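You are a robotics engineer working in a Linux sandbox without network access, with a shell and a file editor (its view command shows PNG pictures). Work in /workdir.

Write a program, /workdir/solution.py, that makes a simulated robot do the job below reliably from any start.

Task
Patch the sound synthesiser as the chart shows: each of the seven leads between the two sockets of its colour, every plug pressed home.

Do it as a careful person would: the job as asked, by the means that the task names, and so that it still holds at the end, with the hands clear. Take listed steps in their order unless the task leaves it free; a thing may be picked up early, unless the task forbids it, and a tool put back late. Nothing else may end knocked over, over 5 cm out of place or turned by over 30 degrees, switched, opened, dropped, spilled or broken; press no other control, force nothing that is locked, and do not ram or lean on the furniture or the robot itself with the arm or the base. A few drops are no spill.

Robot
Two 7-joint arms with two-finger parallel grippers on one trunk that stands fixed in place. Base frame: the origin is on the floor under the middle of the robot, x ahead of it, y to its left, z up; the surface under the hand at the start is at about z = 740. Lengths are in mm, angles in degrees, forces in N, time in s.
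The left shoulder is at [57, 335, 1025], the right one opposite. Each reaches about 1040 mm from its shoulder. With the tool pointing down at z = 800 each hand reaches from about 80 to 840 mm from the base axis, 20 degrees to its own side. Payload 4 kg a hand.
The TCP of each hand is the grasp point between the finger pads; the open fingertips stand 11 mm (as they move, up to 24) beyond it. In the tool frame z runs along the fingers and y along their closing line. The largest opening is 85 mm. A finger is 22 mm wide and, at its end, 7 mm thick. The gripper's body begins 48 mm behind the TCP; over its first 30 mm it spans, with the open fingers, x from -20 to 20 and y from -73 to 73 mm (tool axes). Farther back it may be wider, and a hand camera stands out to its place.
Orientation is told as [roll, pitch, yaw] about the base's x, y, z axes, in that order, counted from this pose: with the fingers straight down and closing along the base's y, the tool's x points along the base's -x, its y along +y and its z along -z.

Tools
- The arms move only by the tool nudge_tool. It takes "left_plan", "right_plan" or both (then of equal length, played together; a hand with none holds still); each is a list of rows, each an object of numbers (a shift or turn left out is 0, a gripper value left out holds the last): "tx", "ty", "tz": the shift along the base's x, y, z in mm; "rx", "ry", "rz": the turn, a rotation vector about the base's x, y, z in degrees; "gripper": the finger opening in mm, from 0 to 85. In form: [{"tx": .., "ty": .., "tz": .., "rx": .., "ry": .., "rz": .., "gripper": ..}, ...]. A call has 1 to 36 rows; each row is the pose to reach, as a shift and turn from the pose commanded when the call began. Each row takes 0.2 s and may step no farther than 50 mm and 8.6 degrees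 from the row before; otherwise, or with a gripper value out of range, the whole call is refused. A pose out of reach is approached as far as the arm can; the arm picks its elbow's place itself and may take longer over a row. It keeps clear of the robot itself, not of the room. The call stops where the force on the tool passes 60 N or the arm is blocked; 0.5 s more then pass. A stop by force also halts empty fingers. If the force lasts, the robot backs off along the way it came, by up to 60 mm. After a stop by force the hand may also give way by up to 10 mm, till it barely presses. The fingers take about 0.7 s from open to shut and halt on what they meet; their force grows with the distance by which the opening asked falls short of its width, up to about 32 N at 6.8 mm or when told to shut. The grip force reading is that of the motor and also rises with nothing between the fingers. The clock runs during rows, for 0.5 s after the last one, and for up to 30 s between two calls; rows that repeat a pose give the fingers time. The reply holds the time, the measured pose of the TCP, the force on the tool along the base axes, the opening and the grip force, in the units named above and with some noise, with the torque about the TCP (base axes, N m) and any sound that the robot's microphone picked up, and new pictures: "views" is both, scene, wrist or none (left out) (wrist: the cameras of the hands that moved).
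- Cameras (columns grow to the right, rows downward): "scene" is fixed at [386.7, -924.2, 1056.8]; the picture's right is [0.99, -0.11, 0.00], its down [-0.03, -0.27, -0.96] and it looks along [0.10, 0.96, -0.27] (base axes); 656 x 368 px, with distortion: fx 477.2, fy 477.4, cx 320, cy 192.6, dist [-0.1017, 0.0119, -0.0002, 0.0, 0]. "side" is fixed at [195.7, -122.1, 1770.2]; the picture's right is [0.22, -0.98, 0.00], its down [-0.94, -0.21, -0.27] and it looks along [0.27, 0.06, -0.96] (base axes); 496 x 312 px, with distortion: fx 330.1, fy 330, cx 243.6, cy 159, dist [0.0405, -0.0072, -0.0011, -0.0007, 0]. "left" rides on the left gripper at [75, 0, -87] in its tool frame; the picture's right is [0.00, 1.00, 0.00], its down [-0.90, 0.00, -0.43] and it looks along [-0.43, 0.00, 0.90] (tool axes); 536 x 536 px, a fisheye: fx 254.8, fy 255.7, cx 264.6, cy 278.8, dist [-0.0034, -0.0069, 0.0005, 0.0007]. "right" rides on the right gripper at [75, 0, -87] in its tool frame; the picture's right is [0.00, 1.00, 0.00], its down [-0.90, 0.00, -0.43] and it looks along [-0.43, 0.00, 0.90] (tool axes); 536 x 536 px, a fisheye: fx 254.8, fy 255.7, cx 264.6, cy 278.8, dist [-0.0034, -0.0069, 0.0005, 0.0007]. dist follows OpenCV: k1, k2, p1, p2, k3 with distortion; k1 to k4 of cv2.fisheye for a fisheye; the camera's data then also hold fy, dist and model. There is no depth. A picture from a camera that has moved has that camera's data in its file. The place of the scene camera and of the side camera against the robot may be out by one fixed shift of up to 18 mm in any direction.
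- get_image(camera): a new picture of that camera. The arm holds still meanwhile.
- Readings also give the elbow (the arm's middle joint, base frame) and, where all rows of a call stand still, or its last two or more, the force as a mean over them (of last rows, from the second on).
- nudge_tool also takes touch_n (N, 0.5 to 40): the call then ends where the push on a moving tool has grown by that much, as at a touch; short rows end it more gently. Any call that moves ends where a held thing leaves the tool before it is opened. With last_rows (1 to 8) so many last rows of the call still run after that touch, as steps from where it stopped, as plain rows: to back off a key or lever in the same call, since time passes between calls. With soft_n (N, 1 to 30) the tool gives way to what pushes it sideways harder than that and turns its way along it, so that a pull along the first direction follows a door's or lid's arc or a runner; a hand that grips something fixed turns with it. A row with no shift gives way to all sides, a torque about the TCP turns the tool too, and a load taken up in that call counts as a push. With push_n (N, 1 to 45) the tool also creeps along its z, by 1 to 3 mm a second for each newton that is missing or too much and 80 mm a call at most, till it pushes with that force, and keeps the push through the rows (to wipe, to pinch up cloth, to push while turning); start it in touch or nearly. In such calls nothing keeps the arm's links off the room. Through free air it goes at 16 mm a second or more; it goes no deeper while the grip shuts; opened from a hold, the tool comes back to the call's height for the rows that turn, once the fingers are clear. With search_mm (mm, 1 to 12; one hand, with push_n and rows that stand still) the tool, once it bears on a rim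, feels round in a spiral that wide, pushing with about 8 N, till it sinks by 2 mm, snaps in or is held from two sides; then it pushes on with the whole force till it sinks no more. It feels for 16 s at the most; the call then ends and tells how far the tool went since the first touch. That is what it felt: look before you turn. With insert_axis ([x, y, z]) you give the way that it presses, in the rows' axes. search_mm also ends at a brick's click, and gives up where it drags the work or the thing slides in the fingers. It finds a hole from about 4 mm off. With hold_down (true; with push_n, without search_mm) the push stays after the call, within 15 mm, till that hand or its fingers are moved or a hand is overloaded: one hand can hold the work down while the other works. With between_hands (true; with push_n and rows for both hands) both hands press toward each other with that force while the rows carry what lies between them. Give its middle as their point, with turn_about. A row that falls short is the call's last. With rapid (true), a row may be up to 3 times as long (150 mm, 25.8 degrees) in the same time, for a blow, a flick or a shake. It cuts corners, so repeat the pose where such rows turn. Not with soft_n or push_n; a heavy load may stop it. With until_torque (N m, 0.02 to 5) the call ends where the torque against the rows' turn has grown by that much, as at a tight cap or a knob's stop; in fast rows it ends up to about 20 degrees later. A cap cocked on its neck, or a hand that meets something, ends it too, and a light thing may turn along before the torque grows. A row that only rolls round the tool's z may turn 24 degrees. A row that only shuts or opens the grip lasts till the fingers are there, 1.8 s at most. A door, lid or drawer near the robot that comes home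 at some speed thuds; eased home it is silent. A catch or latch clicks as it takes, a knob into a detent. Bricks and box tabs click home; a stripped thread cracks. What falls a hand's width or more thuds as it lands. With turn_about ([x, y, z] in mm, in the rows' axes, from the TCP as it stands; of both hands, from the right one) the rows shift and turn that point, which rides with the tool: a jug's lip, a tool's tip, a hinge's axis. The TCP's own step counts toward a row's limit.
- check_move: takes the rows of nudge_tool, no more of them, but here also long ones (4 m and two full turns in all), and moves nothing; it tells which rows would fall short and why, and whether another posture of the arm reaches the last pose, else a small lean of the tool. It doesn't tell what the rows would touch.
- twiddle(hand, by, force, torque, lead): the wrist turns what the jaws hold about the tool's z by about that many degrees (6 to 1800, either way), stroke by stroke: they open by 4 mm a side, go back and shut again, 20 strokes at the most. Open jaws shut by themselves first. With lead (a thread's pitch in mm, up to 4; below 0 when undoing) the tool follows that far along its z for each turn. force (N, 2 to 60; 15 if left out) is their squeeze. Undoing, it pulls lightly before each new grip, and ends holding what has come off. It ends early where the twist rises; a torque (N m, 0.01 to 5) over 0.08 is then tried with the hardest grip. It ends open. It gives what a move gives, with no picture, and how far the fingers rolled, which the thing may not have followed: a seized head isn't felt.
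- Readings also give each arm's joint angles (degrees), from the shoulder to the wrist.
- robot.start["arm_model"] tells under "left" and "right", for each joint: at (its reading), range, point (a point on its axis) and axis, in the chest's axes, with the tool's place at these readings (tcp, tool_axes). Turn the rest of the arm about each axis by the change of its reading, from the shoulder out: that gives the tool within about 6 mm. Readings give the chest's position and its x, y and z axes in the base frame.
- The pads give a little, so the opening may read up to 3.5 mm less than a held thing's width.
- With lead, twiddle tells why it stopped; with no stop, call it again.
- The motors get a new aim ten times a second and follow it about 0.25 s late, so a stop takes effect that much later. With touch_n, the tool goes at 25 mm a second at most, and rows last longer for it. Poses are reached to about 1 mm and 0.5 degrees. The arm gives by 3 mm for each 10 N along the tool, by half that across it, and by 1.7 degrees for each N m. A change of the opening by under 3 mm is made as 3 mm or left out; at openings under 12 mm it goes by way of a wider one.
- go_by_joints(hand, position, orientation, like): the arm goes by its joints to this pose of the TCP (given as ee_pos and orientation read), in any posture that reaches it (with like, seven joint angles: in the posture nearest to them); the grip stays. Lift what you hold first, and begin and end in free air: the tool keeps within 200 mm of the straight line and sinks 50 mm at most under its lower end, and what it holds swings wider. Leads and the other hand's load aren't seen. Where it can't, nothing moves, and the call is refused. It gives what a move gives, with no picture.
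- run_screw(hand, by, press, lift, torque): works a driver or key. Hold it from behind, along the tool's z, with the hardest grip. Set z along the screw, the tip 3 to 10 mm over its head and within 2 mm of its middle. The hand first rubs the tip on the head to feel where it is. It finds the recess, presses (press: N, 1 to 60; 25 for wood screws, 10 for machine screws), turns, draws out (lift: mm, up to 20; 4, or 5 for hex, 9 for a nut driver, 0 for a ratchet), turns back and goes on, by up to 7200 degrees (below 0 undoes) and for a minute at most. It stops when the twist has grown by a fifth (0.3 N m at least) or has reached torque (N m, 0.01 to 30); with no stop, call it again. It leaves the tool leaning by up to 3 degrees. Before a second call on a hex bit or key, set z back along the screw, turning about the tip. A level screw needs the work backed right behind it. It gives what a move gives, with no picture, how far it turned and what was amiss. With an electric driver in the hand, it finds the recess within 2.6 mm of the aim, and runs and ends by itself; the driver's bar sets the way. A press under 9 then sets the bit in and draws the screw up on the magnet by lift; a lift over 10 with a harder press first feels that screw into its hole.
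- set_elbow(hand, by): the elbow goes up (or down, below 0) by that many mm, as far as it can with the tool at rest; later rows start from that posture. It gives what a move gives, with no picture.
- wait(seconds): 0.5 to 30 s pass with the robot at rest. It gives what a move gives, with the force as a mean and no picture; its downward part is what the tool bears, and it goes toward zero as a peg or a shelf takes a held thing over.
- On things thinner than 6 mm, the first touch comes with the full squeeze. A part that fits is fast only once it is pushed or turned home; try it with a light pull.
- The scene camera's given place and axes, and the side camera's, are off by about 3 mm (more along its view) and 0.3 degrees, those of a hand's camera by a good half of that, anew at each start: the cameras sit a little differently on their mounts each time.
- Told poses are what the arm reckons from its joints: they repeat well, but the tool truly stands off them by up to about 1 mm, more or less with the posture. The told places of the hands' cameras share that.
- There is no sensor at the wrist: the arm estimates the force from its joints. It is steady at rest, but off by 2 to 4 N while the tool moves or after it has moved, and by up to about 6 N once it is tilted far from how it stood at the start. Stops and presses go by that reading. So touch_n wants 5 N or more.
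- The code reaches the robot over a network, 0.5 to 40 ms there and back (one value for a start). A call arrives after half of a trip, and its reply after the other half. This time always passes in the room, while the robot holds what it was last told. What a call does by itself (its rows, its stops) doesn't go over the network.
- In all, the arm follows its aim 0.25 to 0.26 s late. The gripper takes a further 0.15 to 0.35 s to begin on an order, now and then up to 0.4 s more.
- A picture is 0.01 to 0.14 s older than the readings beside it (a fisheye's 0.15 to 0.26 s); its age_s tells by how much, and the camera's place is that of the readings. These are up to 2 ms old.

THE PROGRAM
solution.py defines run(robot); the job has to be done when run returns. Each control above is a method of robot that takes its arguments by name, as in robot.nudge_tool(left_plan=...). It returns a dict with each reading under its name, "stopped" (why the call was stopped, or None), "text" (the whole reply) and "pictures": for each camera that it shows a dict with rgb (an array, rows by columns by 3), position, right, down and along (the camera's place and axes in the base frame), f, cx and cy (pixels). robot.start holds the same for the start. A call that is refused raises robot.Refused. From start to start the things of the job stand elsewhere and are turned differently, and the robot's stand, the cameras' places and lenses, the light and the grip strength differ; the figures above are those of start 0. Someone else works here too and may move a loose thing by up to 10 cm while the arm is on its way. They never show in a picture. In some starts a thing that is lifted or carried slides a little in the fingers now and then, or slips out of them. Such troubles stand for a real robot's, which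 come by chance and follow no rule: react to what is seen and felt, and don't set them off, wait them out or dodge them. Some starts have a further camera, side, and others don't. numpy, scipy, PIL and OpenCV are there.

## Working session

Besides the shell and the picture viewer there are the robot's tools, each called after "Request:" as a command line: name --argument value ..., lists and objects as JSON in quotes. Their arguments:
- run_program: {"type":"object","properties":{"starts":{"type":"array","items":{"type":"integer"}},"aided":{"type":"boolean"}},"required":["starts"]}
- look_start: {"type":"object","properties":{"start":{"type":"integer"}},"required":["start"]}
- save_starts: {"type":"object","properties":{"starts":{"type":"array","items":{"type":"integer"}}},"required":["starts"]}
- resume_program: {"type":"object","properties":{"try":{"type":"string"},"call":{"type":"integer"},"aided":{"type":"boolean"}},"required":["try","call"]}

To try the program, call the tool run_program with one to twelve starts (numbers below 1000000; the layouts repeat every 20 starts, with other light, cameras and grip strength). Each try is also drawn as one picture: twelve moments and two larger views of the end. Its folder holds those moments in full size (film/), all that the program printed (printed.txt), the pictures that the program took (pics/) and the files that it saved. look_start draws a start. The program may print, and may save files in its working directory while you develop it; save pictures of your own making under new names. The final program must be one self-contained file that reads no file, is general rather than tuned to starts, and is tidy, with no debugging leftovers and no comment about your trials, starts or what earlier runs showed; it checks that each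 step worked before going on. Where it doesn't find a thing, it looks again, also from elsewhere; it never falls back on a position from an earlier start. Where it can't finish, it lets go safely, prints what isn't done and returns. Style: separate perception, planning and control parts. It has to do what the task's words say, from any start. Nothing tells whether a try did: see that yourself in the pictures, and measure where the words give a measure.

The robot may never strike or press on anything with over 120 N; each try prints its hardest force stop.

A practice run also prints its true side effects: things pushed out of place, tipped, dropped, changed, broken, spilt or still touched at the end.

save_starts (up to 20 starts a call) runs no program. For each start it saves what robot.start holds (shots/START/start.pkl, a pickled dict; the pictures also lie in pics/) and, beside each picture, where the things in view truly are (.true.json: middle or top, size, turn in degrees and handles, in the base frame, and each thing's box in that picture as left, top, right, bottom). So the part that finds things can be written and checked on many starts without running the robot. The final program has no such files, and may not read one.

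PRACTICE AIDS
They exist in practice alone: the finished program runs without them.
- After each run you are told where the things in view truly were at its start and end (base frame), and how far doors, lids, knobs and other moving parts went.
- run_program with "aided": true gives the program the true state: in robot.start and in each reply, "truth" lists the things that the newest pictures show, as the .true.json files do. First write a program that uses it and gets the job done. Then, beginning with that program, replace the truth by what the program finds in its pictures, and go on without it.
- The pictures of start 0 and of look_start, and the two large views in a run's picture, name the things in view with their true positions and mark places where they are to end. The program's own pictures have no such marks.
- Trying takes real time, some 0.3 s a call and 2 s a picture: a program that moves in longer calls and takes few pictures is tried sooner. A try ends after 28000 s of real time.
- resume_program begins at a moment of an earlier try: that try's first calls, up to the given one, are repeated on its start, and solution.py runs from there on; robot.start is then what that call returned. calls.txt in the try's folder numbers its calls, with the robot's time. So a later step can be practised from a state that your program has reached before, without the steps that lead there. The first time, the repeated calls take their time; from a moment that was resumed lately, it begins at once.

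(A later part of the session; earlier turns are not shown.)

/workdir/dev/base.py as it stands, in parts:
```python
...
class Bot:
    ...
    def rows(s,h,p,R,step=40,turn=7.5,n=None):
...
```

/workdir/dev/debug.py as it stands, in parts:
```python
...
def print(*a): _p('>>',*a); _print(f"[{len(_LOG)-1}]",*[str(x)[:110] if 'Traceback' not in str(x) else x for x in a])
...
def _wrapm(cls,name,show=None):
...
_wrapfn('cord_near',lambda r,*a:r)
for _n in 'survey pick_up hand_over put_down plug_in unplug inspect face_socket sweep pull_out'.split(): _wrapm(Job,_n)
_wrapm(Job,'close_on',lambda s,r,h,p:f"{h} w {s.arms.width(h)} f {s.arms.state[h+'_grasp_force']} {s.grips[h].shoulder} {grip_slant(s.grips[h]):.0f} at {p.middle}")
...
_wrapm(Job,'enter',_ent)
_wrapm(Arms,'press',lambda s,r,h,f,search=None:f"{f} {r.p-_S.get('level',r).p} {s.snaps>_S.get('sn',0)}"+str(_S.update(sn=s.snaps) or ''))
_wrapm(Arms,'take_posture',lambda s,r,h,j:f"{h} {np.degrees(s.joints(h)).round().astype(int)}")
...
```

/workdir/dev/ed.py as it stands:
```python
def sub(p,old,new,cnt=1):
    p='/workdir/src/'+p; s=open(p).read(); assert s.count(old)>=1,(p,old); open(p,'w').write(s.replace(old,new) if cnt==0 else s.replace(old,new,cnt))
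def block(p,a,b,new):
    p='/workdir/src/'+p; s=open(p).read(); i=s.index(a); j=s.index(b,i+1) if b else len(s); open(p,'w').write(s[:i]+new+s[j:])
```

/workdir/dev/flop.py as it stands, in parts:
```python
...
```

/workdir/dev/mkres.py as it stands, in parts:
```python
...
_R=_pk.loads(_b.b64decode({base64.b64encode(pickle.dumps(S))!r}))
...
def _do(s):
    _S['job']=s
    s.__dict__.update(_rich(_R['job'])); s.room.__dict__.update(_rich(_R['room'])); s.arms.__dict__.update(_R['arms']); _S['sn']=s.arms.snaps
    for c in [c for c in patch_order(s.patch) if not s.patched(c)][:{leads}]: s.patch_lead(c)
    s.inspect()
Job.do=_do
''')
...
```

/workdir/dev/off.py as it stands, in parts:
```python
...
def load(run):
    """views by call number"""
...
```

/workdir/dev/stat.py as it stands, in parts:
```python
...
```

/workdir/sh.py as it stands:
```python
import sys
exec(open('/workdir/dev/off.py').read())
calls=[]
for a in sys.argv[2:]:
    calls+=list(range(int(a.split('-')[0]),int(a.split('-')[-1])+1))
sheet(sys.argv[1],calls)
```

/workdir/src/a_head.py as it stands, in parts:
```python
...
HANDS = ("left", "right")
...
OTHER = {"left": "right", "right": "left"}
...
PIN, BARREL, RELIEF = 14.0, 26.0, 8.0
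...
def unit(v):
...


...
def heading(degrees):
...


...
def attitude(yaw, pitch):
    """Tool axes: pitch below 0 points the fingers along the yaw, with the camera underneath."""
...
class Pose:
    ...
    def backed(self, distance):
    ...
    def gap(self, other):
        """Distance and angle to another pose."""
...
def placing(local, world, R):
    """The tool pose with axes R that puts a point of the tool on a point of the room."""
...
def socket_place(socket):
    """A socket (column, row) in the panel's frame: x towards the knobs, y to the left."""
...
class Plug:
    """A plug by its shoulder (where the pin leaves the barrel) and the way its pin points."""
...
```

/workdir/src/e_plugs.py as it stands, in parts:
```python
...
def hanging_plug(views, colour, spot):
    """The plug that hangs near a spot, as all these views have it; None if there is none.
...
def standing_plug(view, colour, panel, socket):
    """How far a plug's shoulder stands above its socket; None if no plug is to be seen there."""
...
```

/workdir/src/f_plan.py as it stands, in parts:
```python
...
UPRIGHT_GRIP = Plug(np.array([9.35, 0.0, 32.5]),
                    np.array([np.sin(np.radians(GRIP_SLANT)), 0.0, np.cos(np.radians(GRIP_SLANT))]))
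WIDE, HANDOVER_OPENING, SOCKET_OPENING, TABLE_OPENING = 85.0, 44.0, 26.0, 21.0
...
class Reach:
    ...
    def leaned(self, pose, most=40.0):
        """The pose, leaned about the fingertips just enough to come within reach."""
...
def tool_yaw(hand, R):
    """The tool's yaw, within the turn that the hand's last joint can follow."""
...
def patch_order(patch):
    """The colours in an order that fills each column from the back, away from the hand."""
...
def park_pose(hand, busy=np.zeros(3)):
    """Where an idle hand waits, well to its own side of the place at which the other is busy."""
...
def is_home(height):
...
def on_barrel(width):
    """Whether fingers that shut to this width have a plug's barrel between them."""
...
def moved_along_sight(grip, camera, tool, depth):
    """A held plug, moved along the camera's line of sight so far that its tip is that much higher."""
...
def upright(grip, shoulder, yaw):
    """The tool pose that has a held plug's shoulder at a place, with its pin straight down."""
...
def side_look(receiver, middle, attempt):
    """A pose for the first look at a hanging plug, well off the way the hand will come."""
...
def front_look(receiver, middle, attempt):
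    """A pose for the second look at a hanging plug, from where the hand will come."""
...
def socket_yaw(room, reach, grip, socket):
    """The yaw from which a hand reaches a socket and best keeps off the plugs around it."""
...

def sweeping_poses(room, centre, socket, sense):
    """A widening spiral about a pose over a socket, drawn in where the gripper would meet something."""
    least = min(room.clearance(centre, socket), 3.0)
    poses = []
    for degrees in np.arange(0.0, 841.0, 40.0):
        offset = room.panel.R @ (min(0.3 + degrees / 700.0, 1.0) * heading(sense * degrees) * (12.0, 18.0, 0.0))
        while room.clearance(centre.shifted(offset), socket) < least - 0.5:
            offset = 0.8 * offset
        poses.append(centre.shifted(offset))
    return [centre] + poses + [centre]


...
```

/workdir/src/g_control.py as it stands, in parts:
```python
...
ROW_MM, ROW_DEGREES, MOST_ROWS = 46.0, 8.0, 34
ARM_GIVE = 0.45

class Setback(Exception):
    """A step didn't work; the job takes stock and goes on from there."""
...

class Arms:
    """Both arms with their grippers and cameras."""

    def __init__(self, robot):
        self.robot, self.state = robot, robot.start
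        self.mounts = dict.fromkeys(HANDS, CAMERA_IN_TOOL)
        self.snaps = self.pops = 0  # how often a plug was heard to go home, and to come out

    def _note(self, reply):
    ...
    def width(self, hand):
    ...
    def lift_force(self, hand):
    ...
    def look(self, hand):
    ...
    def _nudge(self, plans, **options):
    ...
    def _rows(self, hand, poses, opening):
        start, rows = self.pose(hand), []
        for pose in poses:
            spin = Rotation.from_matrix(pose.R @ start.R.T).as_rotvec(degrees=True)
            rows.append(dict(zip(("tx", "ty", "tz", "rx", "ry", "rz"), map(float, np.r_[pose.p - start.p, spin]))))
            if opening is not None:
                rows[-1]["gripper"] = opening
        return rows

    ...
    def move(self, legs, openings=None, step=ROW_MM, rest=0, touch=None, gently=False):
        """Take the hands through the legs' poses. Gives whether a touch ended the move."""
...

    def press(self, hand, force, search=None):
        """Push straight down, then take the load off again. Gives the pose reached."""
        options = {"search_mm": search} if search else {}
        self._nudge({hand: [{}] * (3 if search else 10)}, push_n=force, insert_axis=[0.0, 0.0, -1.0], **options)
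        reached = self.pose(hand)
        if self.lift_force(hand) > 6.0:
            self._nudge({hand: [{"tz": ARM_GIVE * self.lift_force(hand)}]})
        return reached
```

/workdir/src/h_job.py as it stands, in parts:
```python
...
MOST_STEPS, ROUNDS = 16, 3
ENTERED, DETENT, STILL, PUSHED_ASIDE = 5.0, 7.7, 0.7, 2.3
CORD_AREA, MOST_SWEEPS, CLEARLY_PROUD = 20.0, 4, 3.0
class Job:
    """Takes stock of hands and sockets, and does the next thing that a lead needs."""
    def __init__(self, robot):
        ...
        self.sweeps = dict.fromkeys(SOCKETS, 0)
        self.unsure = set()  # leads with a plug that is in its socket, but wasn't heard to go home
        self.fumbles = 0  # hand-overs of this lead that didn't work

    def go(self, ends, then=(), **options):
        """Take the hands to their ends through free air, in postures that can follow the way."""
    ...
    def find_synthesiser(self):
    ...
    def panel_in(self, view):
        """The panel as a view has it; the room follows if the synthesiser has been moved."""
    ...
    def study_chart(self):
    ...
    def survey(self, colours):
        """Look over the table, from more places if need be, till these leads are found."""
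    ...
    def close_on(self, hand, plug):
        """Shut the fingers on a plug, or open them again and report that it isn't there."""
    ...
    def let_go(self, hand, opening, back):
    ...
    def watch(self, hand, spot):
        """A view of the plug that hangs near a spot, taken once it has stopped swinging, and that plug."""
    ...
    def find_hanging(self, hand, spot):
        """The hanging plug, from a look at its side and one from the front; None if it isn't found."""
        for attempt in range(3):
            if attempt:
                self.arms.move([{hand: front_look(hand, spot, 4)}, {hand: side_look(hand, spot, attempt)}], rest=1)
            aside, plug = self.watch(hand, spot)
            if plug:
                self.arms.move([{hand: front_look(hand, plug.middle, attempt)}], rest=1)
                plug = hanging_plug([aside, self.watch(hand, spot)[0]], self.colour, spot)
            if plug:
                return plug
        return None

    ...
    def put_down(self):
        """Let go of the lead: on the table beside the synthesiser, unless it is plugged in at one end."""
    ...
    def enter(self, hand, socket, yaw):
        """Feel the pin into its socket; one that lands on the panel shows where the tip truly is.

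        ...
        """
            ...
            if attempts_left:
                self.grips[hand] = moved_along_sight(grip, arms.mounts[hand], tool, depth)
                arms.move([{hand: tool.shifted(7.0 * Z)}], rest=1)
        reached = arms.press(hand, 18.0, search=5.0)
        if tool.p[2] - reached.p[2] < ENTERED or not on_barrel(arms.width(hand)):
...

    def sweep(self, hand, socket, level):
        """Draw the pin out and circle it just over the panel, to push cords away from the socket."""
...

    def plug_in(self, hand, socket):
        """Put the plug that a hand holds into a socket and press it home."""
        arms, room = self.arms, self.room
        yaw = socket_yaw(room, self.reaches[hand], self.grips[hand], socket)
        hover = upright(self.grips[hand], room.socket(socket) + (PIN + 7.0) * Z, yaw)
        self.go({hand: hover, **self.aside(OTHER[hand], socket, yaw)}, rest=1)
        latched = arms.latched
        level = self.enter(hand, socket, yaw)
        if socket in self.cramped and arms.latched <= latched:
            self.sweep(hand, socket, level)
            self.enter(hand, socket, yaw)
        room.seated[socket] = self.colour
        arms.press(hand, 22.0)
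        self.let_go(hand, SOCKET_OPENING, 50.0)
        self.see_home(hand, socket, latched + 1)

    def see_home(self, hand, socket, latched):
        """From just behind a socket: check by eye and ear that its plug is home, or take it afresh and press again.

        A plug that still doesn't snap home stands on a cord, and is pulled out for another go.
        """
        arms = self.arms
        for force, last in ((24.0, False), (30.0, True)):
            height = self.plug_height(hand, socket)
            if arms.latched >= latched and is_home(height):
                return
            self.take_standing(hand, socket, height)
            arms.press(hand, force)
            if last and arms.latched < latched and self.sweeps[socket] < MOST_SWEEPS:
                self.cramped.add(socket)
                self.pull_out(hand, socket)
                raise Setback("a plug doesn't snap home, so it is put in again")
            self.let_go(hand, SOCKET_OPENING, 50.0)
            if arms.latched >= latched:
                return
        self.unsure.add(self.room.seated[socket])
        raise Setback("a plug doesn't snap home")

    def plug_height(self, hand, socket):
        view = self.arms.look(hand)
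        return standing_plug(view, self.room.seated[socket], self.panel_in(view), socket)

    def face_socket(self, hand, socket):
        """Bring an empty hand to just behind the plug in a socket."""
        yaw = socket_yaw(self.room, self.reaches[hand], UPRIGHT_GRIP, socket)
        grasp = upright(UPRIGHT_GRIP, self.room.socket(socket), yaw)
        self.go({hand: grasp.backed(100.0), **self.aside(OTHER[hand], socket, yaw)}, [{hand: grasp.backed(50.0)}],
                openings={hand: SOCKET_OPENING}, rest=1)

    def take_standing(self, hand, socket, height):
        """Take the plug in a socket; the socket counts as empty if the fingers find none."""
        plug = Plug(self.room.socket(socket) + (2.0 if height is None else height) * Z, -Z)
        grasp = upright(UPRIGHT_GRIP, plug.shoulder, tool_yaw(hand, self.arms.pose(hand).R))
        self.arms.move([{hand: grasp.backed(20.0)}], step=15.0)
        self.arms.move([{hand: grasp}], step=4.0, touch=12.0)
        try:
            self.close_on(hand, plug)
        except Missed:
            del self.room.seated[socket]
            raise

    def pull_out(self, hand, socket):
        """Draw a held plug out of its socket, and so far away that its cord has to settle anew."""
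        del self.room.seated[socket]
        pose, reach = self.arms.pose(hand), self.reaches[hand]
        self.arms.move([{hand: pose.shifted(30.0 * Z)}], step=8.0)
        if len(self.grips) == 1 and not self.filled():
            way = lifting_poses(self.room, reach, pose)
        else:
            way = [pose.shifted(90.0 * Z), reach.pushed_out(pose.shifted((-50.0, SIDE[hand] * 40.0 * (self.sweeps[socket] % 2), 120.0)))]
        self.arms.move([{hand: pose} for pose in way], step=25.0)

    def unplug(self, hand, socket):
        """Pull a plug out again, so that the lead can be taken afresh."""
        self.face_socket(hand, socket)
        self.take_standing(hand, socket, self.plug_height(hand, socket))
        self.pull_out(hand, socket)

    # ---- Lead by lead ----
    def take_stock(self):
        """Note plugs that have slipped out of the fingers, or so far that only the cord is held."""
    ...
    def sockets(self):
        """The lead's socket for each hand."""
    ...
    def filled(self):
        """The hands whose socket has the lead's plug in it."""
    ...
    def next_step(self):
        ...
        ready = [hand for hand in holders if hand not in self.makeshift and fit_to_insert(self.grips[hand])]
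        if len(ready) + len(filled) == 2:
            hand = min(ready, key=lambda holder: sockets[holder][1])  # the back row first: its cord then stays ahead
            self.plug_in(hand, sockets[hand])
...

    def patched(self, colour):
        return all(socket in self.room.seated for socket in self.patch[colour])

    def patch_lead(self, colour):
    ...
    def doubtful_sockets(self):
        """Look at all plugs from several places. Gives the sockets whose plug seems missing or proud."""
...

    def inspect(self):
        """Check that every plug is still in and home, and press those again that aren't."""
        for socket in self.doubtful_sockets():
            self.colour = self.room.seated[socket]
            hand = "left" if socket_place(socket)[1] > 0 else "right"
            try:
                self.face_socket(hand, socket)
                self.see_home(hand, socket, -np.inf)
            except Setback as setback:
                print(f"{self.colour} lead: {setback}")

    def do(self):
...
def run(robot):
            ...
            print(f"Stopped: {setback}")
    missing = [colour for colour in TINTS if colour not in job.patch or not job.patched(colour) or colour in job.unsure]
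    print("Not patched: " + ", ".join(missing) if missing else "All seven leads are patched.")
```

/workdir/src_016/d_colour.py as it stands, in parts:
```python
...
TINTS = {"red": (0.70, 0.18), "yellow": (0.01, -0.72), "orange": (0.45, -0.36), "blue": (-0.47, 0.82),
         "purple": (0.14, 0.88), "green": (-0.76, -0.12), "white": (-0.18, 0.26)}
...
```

```bash
cd /workdir; cp -r src src_019; cat > /tmp/e.py <<'E'
exec(open('dev/ed.py').read())
sub('g_control.py','ARM_GIVE = 0.45','ARM_GIVE, WIGGLE = 0.45, 1.2')
block('g_control.py','    def press(self',None,'''    def _push(self, hand, rows, force, way, **options):
        """Push along a way, then take the load off again. Gives the pose reached."""
        self._nudge({hand: rows}, push_n=force, insert_axis=way.tolist(), **options)
        reached = self.pose(hand)
        if self.lift_force(hand) > 6.0:
            self._nudge({hand: [shift_row(-ARM_GIVE * self.lift_force(hand) * way)]})
        return reached

    def press(self, hand, force, way):
        """Push while circling a little, which frees a pin that binds in its socket."""
        return self._push(hand, [shift_row(WIGGLE * heading(60.0 * k) * (2 < k < 9)) for k in range(10)], force, way)

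    def feel_round(self, hand, force, width):
        """Push down and search in a spiral for a hole."""
        return self._push(hand, [{}] * 3, force, -Z, search_mm=width)
''')
sub('g_control.py','class Arms:','''def shift_row(shift):
    return dict(zip(("tx", "ty", "tz"), map(float, shift)))


class Arms:''')
sub('g_control.py','''            rows.append(dict(zip(("tx", "ty", "tz", "rx", "ry", "rz"), map(float, np.r_[pose.p - start.p, spin]))))
''','''            rows.append({**shift_row(pose.p - start.p), **dict(zip(("rx", "ry", "rz"), map(float, spin)))})
''')
sub('f_plan.py','def sweeping_poses(','''def nodding_pose(room, reach, grip, socket, yaw):
    """A pose over a socket that tips a lead's second plug backwards, so that the loop falls away from the free sockets."""
    return reach.leaned(placing(grip.shoulder, room.socket(socket) + 52.0 * Z, attitude(yaw, 8.0)))


def pressing_way(reach, pose):
    """Down, and a little towards the shoulder, for the arm gives outwards under a load."""
    return unit(np.tan(np.radians(10.0)) * unit((reach.shoulder - pose.p) * [1.0, 1.0, 0.0]) - Z)


def sweeping_poses(''')
sub('h_job.py','''        self.unsure = set()  # leads with a plug that is in its socket, but wasn't heard to go home
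''','''        self.proud = set()  # sockets whose plug is in, but doesn't seem to be home
        self.heard = set()  # sockets whose plug was heard to snap home
''')
sub('h_job.py','''        for attempt in range(3):
            if attempt:
                self.arms.move([{hand: front_look(hand, spot, 4)}, {hand: side_look(hand, spot, attempt)}], rest=1)
            aside, plug = self.watch(hand, spot)
            if plug:
                self.arms.move([{hand: front_look(hand, plug.middle, attempt)}], rest=1)
                plug = hanging_plug([aside, self.watch(hand, spot)[0]], self.colour, spot)
''','''        for attempt, kinks in enumerate((0.0, 40.0, 15.0)):
            if attempt:
                self.arms.move([{hand: front_look(hand, spot, 4)}, {hand: side_look(hand, spot, attempt)}], rest=1)
            expected = spot + kinks * Z
            aside, plug = self.watch(hand, expected)
            if plug:
                self.arms.move([{hand: front_look(hand, plug.middle, attempt)}], rest=1)
                plug = hanging_plug([aside, self.watch(hand, expected)[0]], self.colour, expected)
''')
sub('h_job.py','''                self.grips[hand] = moved_along_sight(grip, arms.mounts[hand], tool, depth)
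''','''                if depth > HELD_UP:
                    self.grips[hand] = moved_along_sight(grip, arms.mounts[hand], tool, depth)
''')
sub('h_job.py','arms.press(hand, 18.0, search=5.0)','arms.feel_round(hand, 18.0, 5.0)')
sub('h_job.py','ENTERED, DETENT, STILL, PUSHED_ASIDE = 5.0, 7.7, 0.7, 2.3','HELD_UP, ENTERED, DETENT, STILL, PUSHED_ASIDE = -3.3, 5.0, 7.7, 0.7, 2.3')
block('h_job.py','    def plug_in(','    def plug_height(','''    def plug_in(self, hand, socket):
        """Put the plug that a hand holds into a socket and press it home."""
        arms, room, reach, grip = self.arms, self.room, self.reaches[hand], self.grips[hand]
        yaw = socket_yaw(room, reach, grip, socket)
        way = [upright(grip, room.socket(socket) + (PIN + 7.0) * Z, yaw)]
        if self.filled():
            way.insert(0, nodding_pose(room, reach, grip, socket, yaw))
        self.go({hand: way[0], **self.aside(OTHER[hand], socket, yaw)}, [{hand: pose} for pose in way[1:]], rest=1)
        latched = arms.latched
        level = self.enter(hand, socket, yaw)
        if socket in self.cramped and arms.latched <= latched:
            self.sweep(hand, socket, level)
            self.enter(hand, socket, yaw)
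        room.seated[socket] = self.colour
        self.proud.add(socket)
        self.press_home(hand, socket, latched, (21.0, 24.0, 26.0))
        self.let_go(hand, SOCKET_OPENING, 50.0)
        if socket in self.heard and is_home(self.plug_height(hand, socket)):
            self.proud.remove(socket)

    def press_home(self, hand, socket, latched, forces):
        """Press a held plug with one force after another, till one more plug than before has snapped home."""
        arms = self.arms
        for force in forces:
            if arms.latched <= latched and on_barrel(arms.width(hand)):
                arms.press(hand, force, pressing_way(self.reaches[hand], arms.pose(hand)))
        if arms.latched > latched:
            self.heard.add(socket)

    def press_afresh(self, hand, socket):
        """Take a plug that stands proud and press it again.

        One that still doesn't snap home stands on a cord, and is pulled out for another go.
        """
        self.take_standing(hand, socket)
        self.press_home(hand, socket, self.arms.latched, (24.0,) if socket in self.heard else (23.0, 27.0))
        if socket not in self.heard and self.sweeps[socket] < MOST_SWEEPS:
            self.cramped.add(socket)
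            self.pull_out(hand, socket)
            raise Setback("a plug doesn't snap home, so it is put in again")
        self.proud.remove(socket)
        self.let_go(hand, SOCKET_OPENING, 50.0)

''')
block('h_job.py','    def face_socket(','    def pull_out(','''    def face_socket(self, hand, socket):
        """Bring an empty hand to just behind the plug in a socket, unless it is there."""
        yaw = socket_yaw(self.room, self.reaches[hand], UPRIGHT_GRIP, socket)
        grasp = upright(UPRIGHT_GRIP, self.room.socket(socket), yaw)
        if self.arms.pose(hand).gap(grasp.backed(50.0))[0] > 22.0:
            self.go({hand: grasp.backed(100.0), **self.aside(OTHER[hand], socket, yaw)}, [{hand: grasp.backed(50.0)}],
                    openings={hand: SOCKET_OPENING}, rest=1)

    def take_standing(self, hand, socket):
        """Take the plug in a socket; the socket counts as empty if the fingers find none."""
        arms = self.arms
        self.face_socket(hand, socket)
        height = self.plug_height(hand, socket)
        plug = Plug(self.room.socket(socket) + (2.0 if height is None else height) * Z, -Z)
        grasp = upright(UPRIGHT_GRIP, plug.shoulder, tool_yaw(hand, arms.pose(hand).R))
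        arms.move([{hand: grasp.backed(20.0)}], step=15.0)
        if all(arms.move([{hand: grasp}], step=4.0, touch=12.0) for _ in range(2)) and arms.pose(hand).gap(grasp)[0] > 4.0:
            arms.move([{hand: grasp.backed(50.0)}], step=15.0, rest=1)
            raise Setback("the fingers don't get round the plug")
        try:
            self.close_on(hand, plug)
        except Missed:
            self.vacate(socket)
            raise

    def vacate(self, socket):
        del self.room.seated[socket]
        self.proud.discard(socket)
        self.heard.discard(socket)

''')
sub('h_job.py','''        del self.room.seated[socket]
        pose, reach =''','''        self.vacate(socket)
        pose, reach =''')
sub('h_job.py','''        self.face_socket(hand, socket)
        self.take_standing(hand, socket, self.plug_height(hand, socket))
        self.pull_out(hand, socket)
''','''        self.take_standing(hand, socket)
        self.pull_out(hand, socket)
''')
sub('h_job.py','''        if len(ready) + len(filled) == 2:
''','''        proud = [hand for hand in filled if sockets[hand] in self.proud]
        if proud and len(ready) + len(filled) == 2:
            self.press_afresh(OTHER[holders[0]] if holders else proud[0], sockets[proud[0]])
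        elif len(ready) + len(filled) == 2:
''')
sub('h_job.py','''        return all(socket in self.room.seated for socket in self.patch[colour])
''','''        return all(socket in self.room.seated and socket not in self.proud for socket in self.patch[colour])
''')
block('h_job.py','    def inspect(','    def do(','''    def inspect(self):
        """Check that every plug is still in and home; a closer look tells which are to be pressed again."""
        for socket in self.doubtful_sockets():
            hand = "left" if socket_place(socket)[1] > 0 else "right"
            self.proud.add(socket)
            with contextlib.suppress(Setback):
                self.face_socket(hand, socket)
                if is_home(self.plug_height(hand, socket)):
                    self.proud.remove(socket)

''')
sub('h_job.py','''    missing = [colour for colour in TINTS if colour not in job.patch or not job.patched(colour) or colour in job.unsure]
''','''    missing = [colour for colour in TINTS
               if colour not in job.patch or not (job.patched(colour) and job.heard.issuperset(job.patch[colour]))]
''')
E
python3 /tmp/e.py; sed -n '/def next_step/,$p' src/h_job.py
```

```text
    def next_step(self):
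        """Do the one thing that the lead needs next."""
        self.take_stock()
        sockets, filled, holders = self.sockets(), self.filled(), list(self.grips)
        ready = [hand for hand in holders if hand not in self.makeshift and fit_to_insert(self.grips[hand])]
        proud = [hand for hand in filled if sockets[hand] in self.proud]
        if proud and len(ready) + len(filled) == 2:
            self.press_afresh(OTHER[holders[0]] if holders else proud[0], sockets[proud[0]])
        elif len(ready) + len(filled) == 2:
            hand = min(ready, key=lambda holder: sockets[holder][1])  # the back row first: its cord then stays ahead
            self.plug_in(hand, sockets[hand])
        elif filled:
            self.unplug(OTHER[holders[0]] if holders else filled[0], sockets[filled[0]])
        elif holders:
            self.hand_over((ready or holders)[0])
        else:
            self.pick_up()

    def patched(self, colour):
        return all(socket in self.room.seated and socket not in self.proud for socket in self.patch[colour])

    def patch_lead(self, colour):
        self.colour, self.fumbles = colour, 0
        for _ in range(MOST_STEPS):
            if self.patched(colour):
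                return
            try:
                self.next_step()
            except Setback as setback:
                print(f"{colour} lead: {setback}")
        self.take_stock()
        self.put_down()

    def doubtful_sockets(self):
        """Look at all plugs from several places. Gives the sockets whose plug seems missing or proud."""
        room, views = self.room, []
        for poses in zip(*[inspection_poses(room, hand) for hand in HANDS]):
            self.go({hand: self.reaches[hand].pushed_out(pose) for hand, pose in zip(HANDS, poses)},
                    openings=dict.fromkeys(HANDS, WIDE), rest=1)
            for view in map(self.arms.look, HANDS):
                with contextlib.suppress(Setback):
                    views.append((view, self.panel_in(view)))
        all_heard = self.arms.latched >= len(room.seated)
        doubtful = []
        for socket, colour in room.seated.items():
            heights = [standing_plug(view, colour, panel, socket) for view, panel in views]
            heights = [height for height in heights if height is not None] or [np.inf]
            if min(heights) > CLEARLY_PROUD or not (all_heard or is_home(np.median(heights))):
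                doubtful.append(socket)
        return doubtful

    def inspect(self):
        """Check that every plug is still in and home; a closer look tells which are to be pressed again."""
        for socket in self.doubtful_sockets():
            hand = "left" if socket_place(socket)[1] > 0 else "right"
            self.proud.add(socket)
            with contextlib.suppress(Setback):
                self.face_socket(hand, socket)
                if is_home(self.plug_height(hand, socket)):
                    self.proud.remove(socket)

    def do(self):
        self.find_synthesiser()
        self.study_chart()
        self.survey(list(self.patch))
        for _ in range(ROUNDS):
            for colour in patch_order(self.patch):
                self.patch_lead(colour)
            self.inspect()
            if all(map(self.patched, self.patch)):
                return

    def finish(self):
        if self.room.panel:
            self.take_stock()
            self.put_down()
            self.go({hand: park_pose(hand) for hand in HANDS})


def run(robot):
    job = Job(robot)
    for stage in (job.do, job.finish):
        try:
            stage()
        except Setback as setback:
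            print(f"Stopped: {setback}")
    missing = [colour for colour in TINTS
               if colour not in job.patch or not (job.patched(colour) and job.heard.issuperset(job.patch[colour]))]
    print("Not patched: " + ", ".join(missing) if missing else "All seven leads are patched.")
```

```bash
cd /workdir; cat > /tmp/e.py <<'E'
exec(open('dev/ed.py').read())
block('h_job.py','    def plug_height(','    def face_socket(','''    def plug_height(self, hand, socket):
        """How high the plug in a socket stands; None if that isn't to be seen."""
        view = self.arms.look(hand)
        with contextlib.suppress(Setback):
            return standing_plug(view, self.room.seated[socket], self.panel_in(view), socket)
        return None

''')
block('h_job.py','    def do(self)',None,'''    def patch_all(self):
        for colour in patch_order(self.patch):
            self.patch_lead(colour)

    def do(self):
        self.find_synthesiser()
        self.study_chart()
        self.survey(list(self.patch))
        self.patch_all()
        for _ in range(ROUNDS):
            self.inspect()
            self.patch_all()
            if all(map(self.patched, self.patch)) and self.all_latched():
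                return

    def finish(self):
        if self.room.panel:
            self.take_stock()
            self.put_down()
            self.go({hand: park_pose(hand) for hand in HANDS})

    def report(self):
        missing = [colour for colour in TINTS
                   if colour not in self.patch or not (self.patched(colour) and self.heard.issuperset(self.patch[colour]))]
        if missing:
            return "Not patched: " + ", ".join(missing)
        return "All seven leads are patched." if self.all_latched() else "All leads are in, but a plug was heard to come loose."


def run(robot):
    job = Job(robot)
    for stage in (job.do, job.finish):
        try:
            stage()
        except Setback as setback:
            print(f"Stopped: {setback}")
    print(job.report())
''')
sub('h_job.py','''        all_heard = self.arms.latched >= len(room.seated)
''','')
sub('h_job.py','not (all_heard or is_home','not (self.all_latched() or is_home')
sub('h_job.py','    def patch_lead(','''    def all_latched(self):
        return self.arms.latched >= len(self.room.seated)

    def patch_lead(''')
s=open('dev/debug.py').read()
s=s.replace("""_wrapm(Arms,'press',lambda s,r,h,f,search=None:""","""for _n in ('press','feel_round'): _wrapm(Arms,_n,lambda s,r,h,f,search=None:""").replace("inspect face_socket","inspect press_afresh")
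open('dev/debug.py','w').write(s)
s=open('dev/mkres.py').read()
s=s.replace("    s.inspect()\n","    s.inspect(); s.patch_all()\n").replace("_S['sn']=s.arms.snaps\n","_S['sn']=s.arms.snaps\n    if 'heard' not in _R['job']: s.heard=set(s.room.seated)\n")
open('dev/mkres.py','w').write(s)
E
python3 /tmp/e.py; ./mk.sh debug; tail -12 dev/mock.py; (time python3 dev/mock.py 1 6 11 13 17 19) 2>&1 | uniq | cut -c1-200 | head -50
```

```text
                m.where=n+'/'+(job.colour or '')[:3]; return f(*a)
            return w
        setattr(job,n,mk(n,getattr(job,n)))
    job.find_synthesiser=lambda:None
    try: job.do(); job.finish()
    except Setback as e: print('STOP',e)
    seen=collections.OrderedDict()
    for n in m.notes: seen.setdefault(' '.join(n.split()[:3]),n)
    print(i,f't {m.t:.0f} calls {m.n} seated {len(job.room.seated)} gap {m.mingap[0]:.0f} {m.mingap[1]} gbj',*m.gbj)
    for n in list(seen.values())[:6]: print('    ',n)
if __name__=='__main__':
    for i in map(int,sys.argv[1:]): sim(i)
1 t 522 calls 248 seated 14 gap 64 plug_in/gre gbj survey/:l:16 hand_over/yel:r:8 plug_in/yel:l:2 hand_over/ora:l:3 hand_over/blu:r:3 hand_over/gre:l:1 hand_over/gre:r:4 plug_in/gre:r:1 pick_up/whi:r:
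6 t 514 calls 248 seated 14 gap 89 inspect/whi gbj hand_over/red:r:97 hand_over/red:l:5 plug_in/yel:r:26 hand_over/ora:l:8 hand_over/ora:l:5 plug_in/blu:r:26 hand_over/pur:l:5 hand_over/pur:l:5 hand_o
11 t 514 calls 246 seated 14 gap 89 inspect/whi gbj study_chart/:r:6 hand_over/red:l:8 hand_over/red:l:4 hand_over/yel:r:1 plug_in/yel:l:2 hand_over/ora:l:4 hand_over/blu:r:3 plug_in/blu:l:26 hand_ove
13 t 521 calls 249 seated 14 gap 67 plug_in/gre gbj hand_over/red:l:9 hand_over/red:r:12 hand_over/red:l:3 hand_over/yel:r:2 plug_in/yel:l:3 hand_over/ora:l:6 plug_in/blu:l:15 pick_up/pur:r:8 pick_up/
17 t 528 calls 250 seated 14 gap 89 plug_in/whi gbj study_chart/:l:95 study_chart/:r:13 hand_over/yel:r:2 plug_in/yel:r:48 hand_over/ora:l:14 pick_up/blu:l:29 hand_over/blu:r:2 pick_up/pur:r:39 pick_u
19 t 502 calls 242 seated 14 gap 89 plug_in/whi gbj study_chart/:r:92 hand_over/red:l:6 hand_over/ora:l:12 put_down/whi:l:23

real	0m45.909s
user	0m45.536s
sys	0m0.082s
```

Request:
run_program --starts '[31,33,34,35]' --aided true

```text
start 31: the program ran to its end; ended at 623 s after 451 calls; force stops 0; side effects: none; picture: runs/022_start31/film.png
truly, at the start (base frame, mm): red patch lead middle [666.0, 270.0, 742.0]; red plug middle [606.0, 185.0, 746.0], turned 156.0 degrees; red plug middle [644.0, 168.0, 746.0], turned -24.0 degrees; yellow patch lead middle [462.0, -390.0, 742.0]; yellow plug middle [402.0, -304.0, 746.0], turned -157.0 degrees; yellow plug middle [441.0, -287.0, 746.0], turned -167.0 degrees; green patch lead middle [371.0, 302.0, 743.0]; green plug middle [329.0, 206.0, 746.0], turned -13.0 degrees; green plug middle [370.0, 197.0, 746.0], turned 105.0 degrees; blue patch lead middle [417.0, -266.0, 746.0]; blue plug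 middle [393.0, -165.0, 746.0], turned -2.0 degrees; blue plug middle [435.0, -166.0, 746.0], turned 177.0 degrees; orange patch lead middle [398.0, -172.0, 742.0]; orange plug middle [388.0, -68.0, 746.0], turned 174.0 degrees; orange plug middle [429.0, -73.0, 746.0], turned 174.0 degrees; purple patch lead middle [358.0, 174.0, 742.0]
truly, at the end (base frame, mm): red patch lead middle [614.0, 34.0, 803.0]; red plug middle [565.0, 71.0, 795.0], turned -101.0 degrees; red plug middle [563.0, 17.0, 795.0], turned 99.0 degrees; yellow patch lead middle [595.0, 13.0, 824.0]; yellow plug middle [562.0, -37.0, 795.0], turned 117.0 degrees; yellow plug middle [529.0, 18.0, 795.0], turned -115.0 degrees; green patch lead middle [495.0, -90.0, 824.0]; green plug middle [524.0, -144.0, 795.0], turned 123.0 degrees; green plug middle [495.0, 19.0, 795.0], turned -105.0 degrees; blue patch lead middle [576.0, -10.0, 828.0]; blue plug middle [531.0, 72.0, 795.0], turned 54.0 degrees; blue plug middle [526.0, -90.0, 795.0], turned 31.0 degrees; orange patch lead middle [592.0, -40.0, 820.0]; orange plug middle [560.0, -91.0, 795.0], turned 112.0 degrees; orange plug middle [528.0, -36.0, 795.0], turned -103.0 degrees; purple patch lead middle [518.0, -145.0, 824.0]
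[451] All seven leads are patched.

start 33: the program ran to its end; ended at 639 s after 462 calls; force stops 0; side effects: none; picture: runs/022_start33/film.png
truly, at the start (base frame, mm): red patch lead middle [616.0, 232.0, 742.0]; red plug middle [602.0, 128.0, 746.0], turned -176.0 degrees; red plug middle [644.0, 132.0, 746.0], turned 4.0 degrees; yellow patch lead middle [422.0, -451.0, 742.0]; yellow plug middle [391.0, -352.0, 746.0], turned -174.0 degrees; yellow plug middle [433.0, -347.0, 746.0], turned -174.0 degrees; green patch lead middle [214.0, 255.0, 742.0]; green plug middle [237.0, 153.0, 746.0], turned 25.0 degrees; green plug middle [275.0, 170.0, 746.0], turned 24.0 degrees; blue patch lead middle [579.0, -465.0, 742.0]; blue plug middle [521.0, -378.0, 746.0], turned 22.0 degrees; blue plug middle [560.0, -363.0, 746.0], turned 22.0 degrees; orange patch lead middle [369.0, -104.0, 742.0]; orange plug middle [319.0, -17.0, 746.0], turned -153.0 degrees; orange plug middle [356.0, 2.0, 746.0], turned 28.0 degrees; purple patch lead middle [377.0, 280.0, 742.0]
truly, at the end (base frame, mm): red patch lead middle [523.0, 25.0, 883.0]; red plug middle [497.0, -24.0, 795.0], turned 124.0 degrees; red plug middle [496.0, 30.0, 795.0], turned -100.0 degrees; yellow patch lead middle [432.0, -78.0, 818.0]; yellow plug middle [463.0, -25.0, 795.0], turned -125.0 degrees; yellow plug middle [499.0, -78.0, 795.0], turned 97.0 degrees; green patch lead middle [418.0, -139.0, 833.0]; green plug middle [468.0, -187.0, 795.0], turned 100.0 degrees; green plug middle [429.0, -26.0, 795.0], turned -108.0 degrees; blue patch lead middle [511.0, -54.0, 842.0]; blue plug middle [466.0, -133.0, 795.0], turned 109.0 degrees; blue plug middle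 [462.0, 29.0, 795.0], turned -105.0 degrees; orange patch lead middle [530.0, -83.0, 818.0]; orange plug middle [500.0, -132.0, 795.0], turned 117.0 degrees; orange plug middle [465.0, -79.0, 795.0], turned -112.0 degrees; purple patch lead middle [496.0, -113.0, 860.0]
[462] All seven leads are patched.

start 34: the program ran to its end; ended at 748 s after 558 calls; force stops 0; side effects: none; picture: runs/022_start34/film.png
truly, at the start (base frame, mm): red patch lead middle [710.0, 207.0, 742.0]; red plug middle [696.0, 103.0, 746.0], turned -176.0 degrees; red plug middle [738.0, 106.0, 746.0], turned 4.0 degrees; yellow patch lead middle [498.0, -451.0, 742.0]; yellow plug middle [467.0, -351.0, 746.0], turned -175.0 degrees; yellow plug middle [509.0, -347.0, 746.0], turned -175.0 degrees; green patch lead middle [445.0, 317.0, 744.0]; green plug middle [409.0, 218.0, 746.0], turned -8.0 degrees; green plug middle [451.0, 214.0, 746.0], turned 0.0 degrees; blue patch lead middle [626.0, -442.0, 742.0]; blue plug middle [622.0, -338.0, 746.0], turned -10.0 degrees; blue plug middle [663.0, -345.0, 746.0], turned -9.0 degrees; orange patch lead middle [413.0, -227.0, 742.0]; orange plug middle [346.0, -147.0, 746.0], turned -152.0 degrees; orange plug middle [383.0, -127.0, 746.0], turned -152.0 degrees; purple patch lead middle [480.0, 261.0, 742.0]
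truly, at the end (base frame, mm): red patch lead middle [636.0, 1.0, 812.0]; red plug middle [587.0, 36.0, 795.0], turned -110.0 degrees; red plug middle [583.0, -18.0, 795.0], turned 105.0 degrees; yellow patch lead middle [584.0, -88.0, 830.0]; yellow plug middle [549.0, -15.0, 795.0], turned -122.0 degrees; yellow plug middle [579.0, -71.0, 795.0], turned 103.0 degrees; green patch lead middle [503.0, -128.0, 824.0]; green plug middle [538.0, -177.0, 795.0], turned 144.0 degrees; green plug middle [515.0, -13.0, 795.0], turned -103.0 degrees; blue patch lead middle [595.0, -42.0, 830.0]; blue plug middle [541.0, -123.0, 795.0], turned 116.0 degrees; blue plug middle [553.0, 39.0, 795.0], turned -103.0 degrees; orange patch lead middle [530.0, -137.0, 813.0]; orange plug middle [545.0, -69.0, 795.0], turned -120.0 degrees; orange plug middle [575.0, -125.0, 795.0], turned 100.0 degrees; purple patch lead middle [498.0, -177.0, 815.0]
[184] orange lead: the plug moved as it was taken
[336] purple lead: the plug moved as it was taken
[558] All seven leads are patched.

start 35: the program ran to its end; ended at 464 s after 349 calls; force stops 0; side effects: none; picture: runs/022_start35/film.png
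truly, at the start (base frame, mm): red patch lead middle [572.0, 338.0, 744.0]; red plug middle [601.0, 237.0, 746.0], turned 30.0 degrees; red plug middle [642.0, 259.0, 746.0], turned 33.0 degrees; yellow patch lead middle [493.0, -375.0, 742.0]; yellow plug middle [518.0, -274.0, 746.0], turned 156.0 degrees; yellow plug middle [553.0, -291.0, 746.0], turned 154.0 degrees; green patch lead middle [473.0, 359.0, 742.0]; green plug middle [417.0, 272.0, 746.0], turned -21.0 degrees; green plug middle [456.0, 257.0, 746.0], turned -21.0 degrees; blue patch lead middle [665.0, -328.0, 742.0]; blue plug middle [665.0, -224.0, 746.0], turned -12.0 degrees; blue plug middle [706.0, -232.0, 746.0], turned -12.0 degrees; orange patch lead middle [433.0, -117.0, 742.0]; orange plug middle [391.0, -21.0, 746.0], turned -168.0 degrees; orange plug middle [432.0, -12.0, 746.0], turned -168.0 degrees; purple patch lead middle [577.0, 355.0, 743.0]
truly, at the end (base frame, mm): red patch lead middle [633.0, 147.0, 841.0]; red plug middle [581.0, 100.0, 795.0], turned 137.0 degrees; red plug middle [579.0, 154.0, 795.0], turned -111.0 degrees; yellow patch lead middle [612.0, 105.0, 837.0]; yellow plug middle [582.0, 46.0, 795.0], turned 112.0 degrees; yellow plug middle [547.0, 99.0, 795.0], turned -104.0 degrees; green patch lead middle [473.0, 359.0, 742.0]; green plug middle [417.0, 272.0, 746.0], turned -21.0 degrees; green plug middle [456.0, 257.0, 746.0], turned -21.0 degrees; blue patch lead middle [596.0, 79.0, 844.0]; blue plug middle [549.0, -9.0, 795.0], turned 115.0 degrees; blue plug middle [545.0, 153.0, 795.0], turned -101.0 degrees; orange patch lead middle [612.0, 44.0, 819.0]; orange plug middle [583.0, -8.0, 795.0], turned 115.0 degrees; orange plug middle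 [548.0, 45.0, 795.0], turned -100.0 degrees; purple patch lead middle [655.0, 282.0, 747.0]
[246] purple lead: the plug isn't where it was
[256] purple lead: the fingers came down on something
[263] purple lead: the plug isn't where it was
[270] purple lead: the plug isn't where it was
[277] purple lead: the plug isn't where it was
[284] purple lead: the plug isn't where it was
[291] purple lead: the plug isn't where it was
[298] purple lead: the plug isn't where it was
[305] purple lead: the plug isn't where it was
[315] purple lead: the fingers came down on something
[325] purple lead: the fingers came down on something
[332] purple lead: the plug isn't where it was
[339] purple lead: the plug isn't where it was
[349] purple lead: the fingers came down on something
[349] dev abort
```

```bash
cd /workdir; python3 dev/flop.py 022; python3 dev/stat.py $(ls runs | grep ^022) | sed 's|/[0-9][0-9]|/|g'; sed -n '/^\[23[0-9]/,/^\[26[0-9]/p' runs/022_start35/trace.txt | cut -c1-150 | tail -12; python3 sh.py 022_start35 242-246 250-256
```

```text
022_start31 red l 52,-5,35 52,-9,21 50,-7,17 | yel l 45,30,50 49,26,50 48,24,38 | ora l 45,30,48 47,26,35 47,25,34 | blu r 47,1,49 48,1,41 47,1,42 | pur l 15,13,114 12,24,101 -6,-27,38 | gre l -9,-4,107 -11,0,96 -13,-27,38
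022_start33 red l 24,0,115 21,12,103 28,20,97 | yel l -18,-37,97 -34,-40,60 -48,-25,32 | ora l 46,25,45 48,20,32 49,20,32 | blu r 48,-3,63 48,-3,56 48,-3,56 | pur l 11,9,116 8,19,104 31,45,74 | gre l 18,-2,106 20,1,95 -30,-32,47
022_start34 red l 54,1,42 53,-2,27 52,-3,27 | yel l -12,-36,102 -17,-27,97 24,-42,45 | ora l -14,-38,99 -20,-30,92 -26,-43,29 | blu r 48,5,46 49,5,44 48,4,45 | pur l 5,8,117 6,8,117 -42,-25,40 | gre l -8,-4,108 -9,0,98 -28,-30,42
022_start35 red l 29,2,111 25,15,101 54,19,55 | yel l 48,27,72 47,28,70 49,31,51 | ora l 44,30,47 48,24,33 48,24,33 | blu r 50,6,66 50,6,58 50,6,58
start31 48rR/eS 57rL/eS 107yR/eS 118yL/eS 168oR/eS 178oL/eS 229bL/eS 240bR/eS 296pR/eS 306pL/eS 357gR/eS 366gL/eS 416wR/eS 427wL/xeS
start33 48rR/enS 60rL/eS 114yR/eS 123yL/eS 173oR/eS 182oL/eS 228bL/eS 238bR/eS 286pR/eS 297pL/eS 348gR/eS 359gL/eS 411wR/eS 422wL/xxxe
start34 54rR/eS 63rL/eS 113yR/eS 124yL/eS 199oR/eS 210oL/eS 264bL/eS 274bR/ennS 351pR/eS 362pL/xxeS 428gR/e 443gL/eS 490wR/eS 499wL/xxxe
start35 51rR/eS 60rL/eS 107yR/eS 116yL/eS 164oR/eS 173oL/eS 221bL/eS 232bR/eS
[237|349]    enter True fwd/left/z [ 0.4 -0.2 -7.9] F [2.5, -1.2, 5.9] err [-0.2  0.2  0.4] tilt 1/115
[238|351]   ! snap 
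[239|352]    press 21.0 [ -0.3   0.4 -14.7] True
[242|355]    standing_plug blue (3, 1) h 0.5
[242|355] pick_up purple
[246|361] >> purple lead: the plug isn't where it was
[246|361] pick_up purple
[246|361] survey purple
[256|372] >> purple lead: the fingers came down on something
[256|372] pick_up purple
[256|372] survey purple
[263|378] >> purple lead: the plug isn't where it was
```

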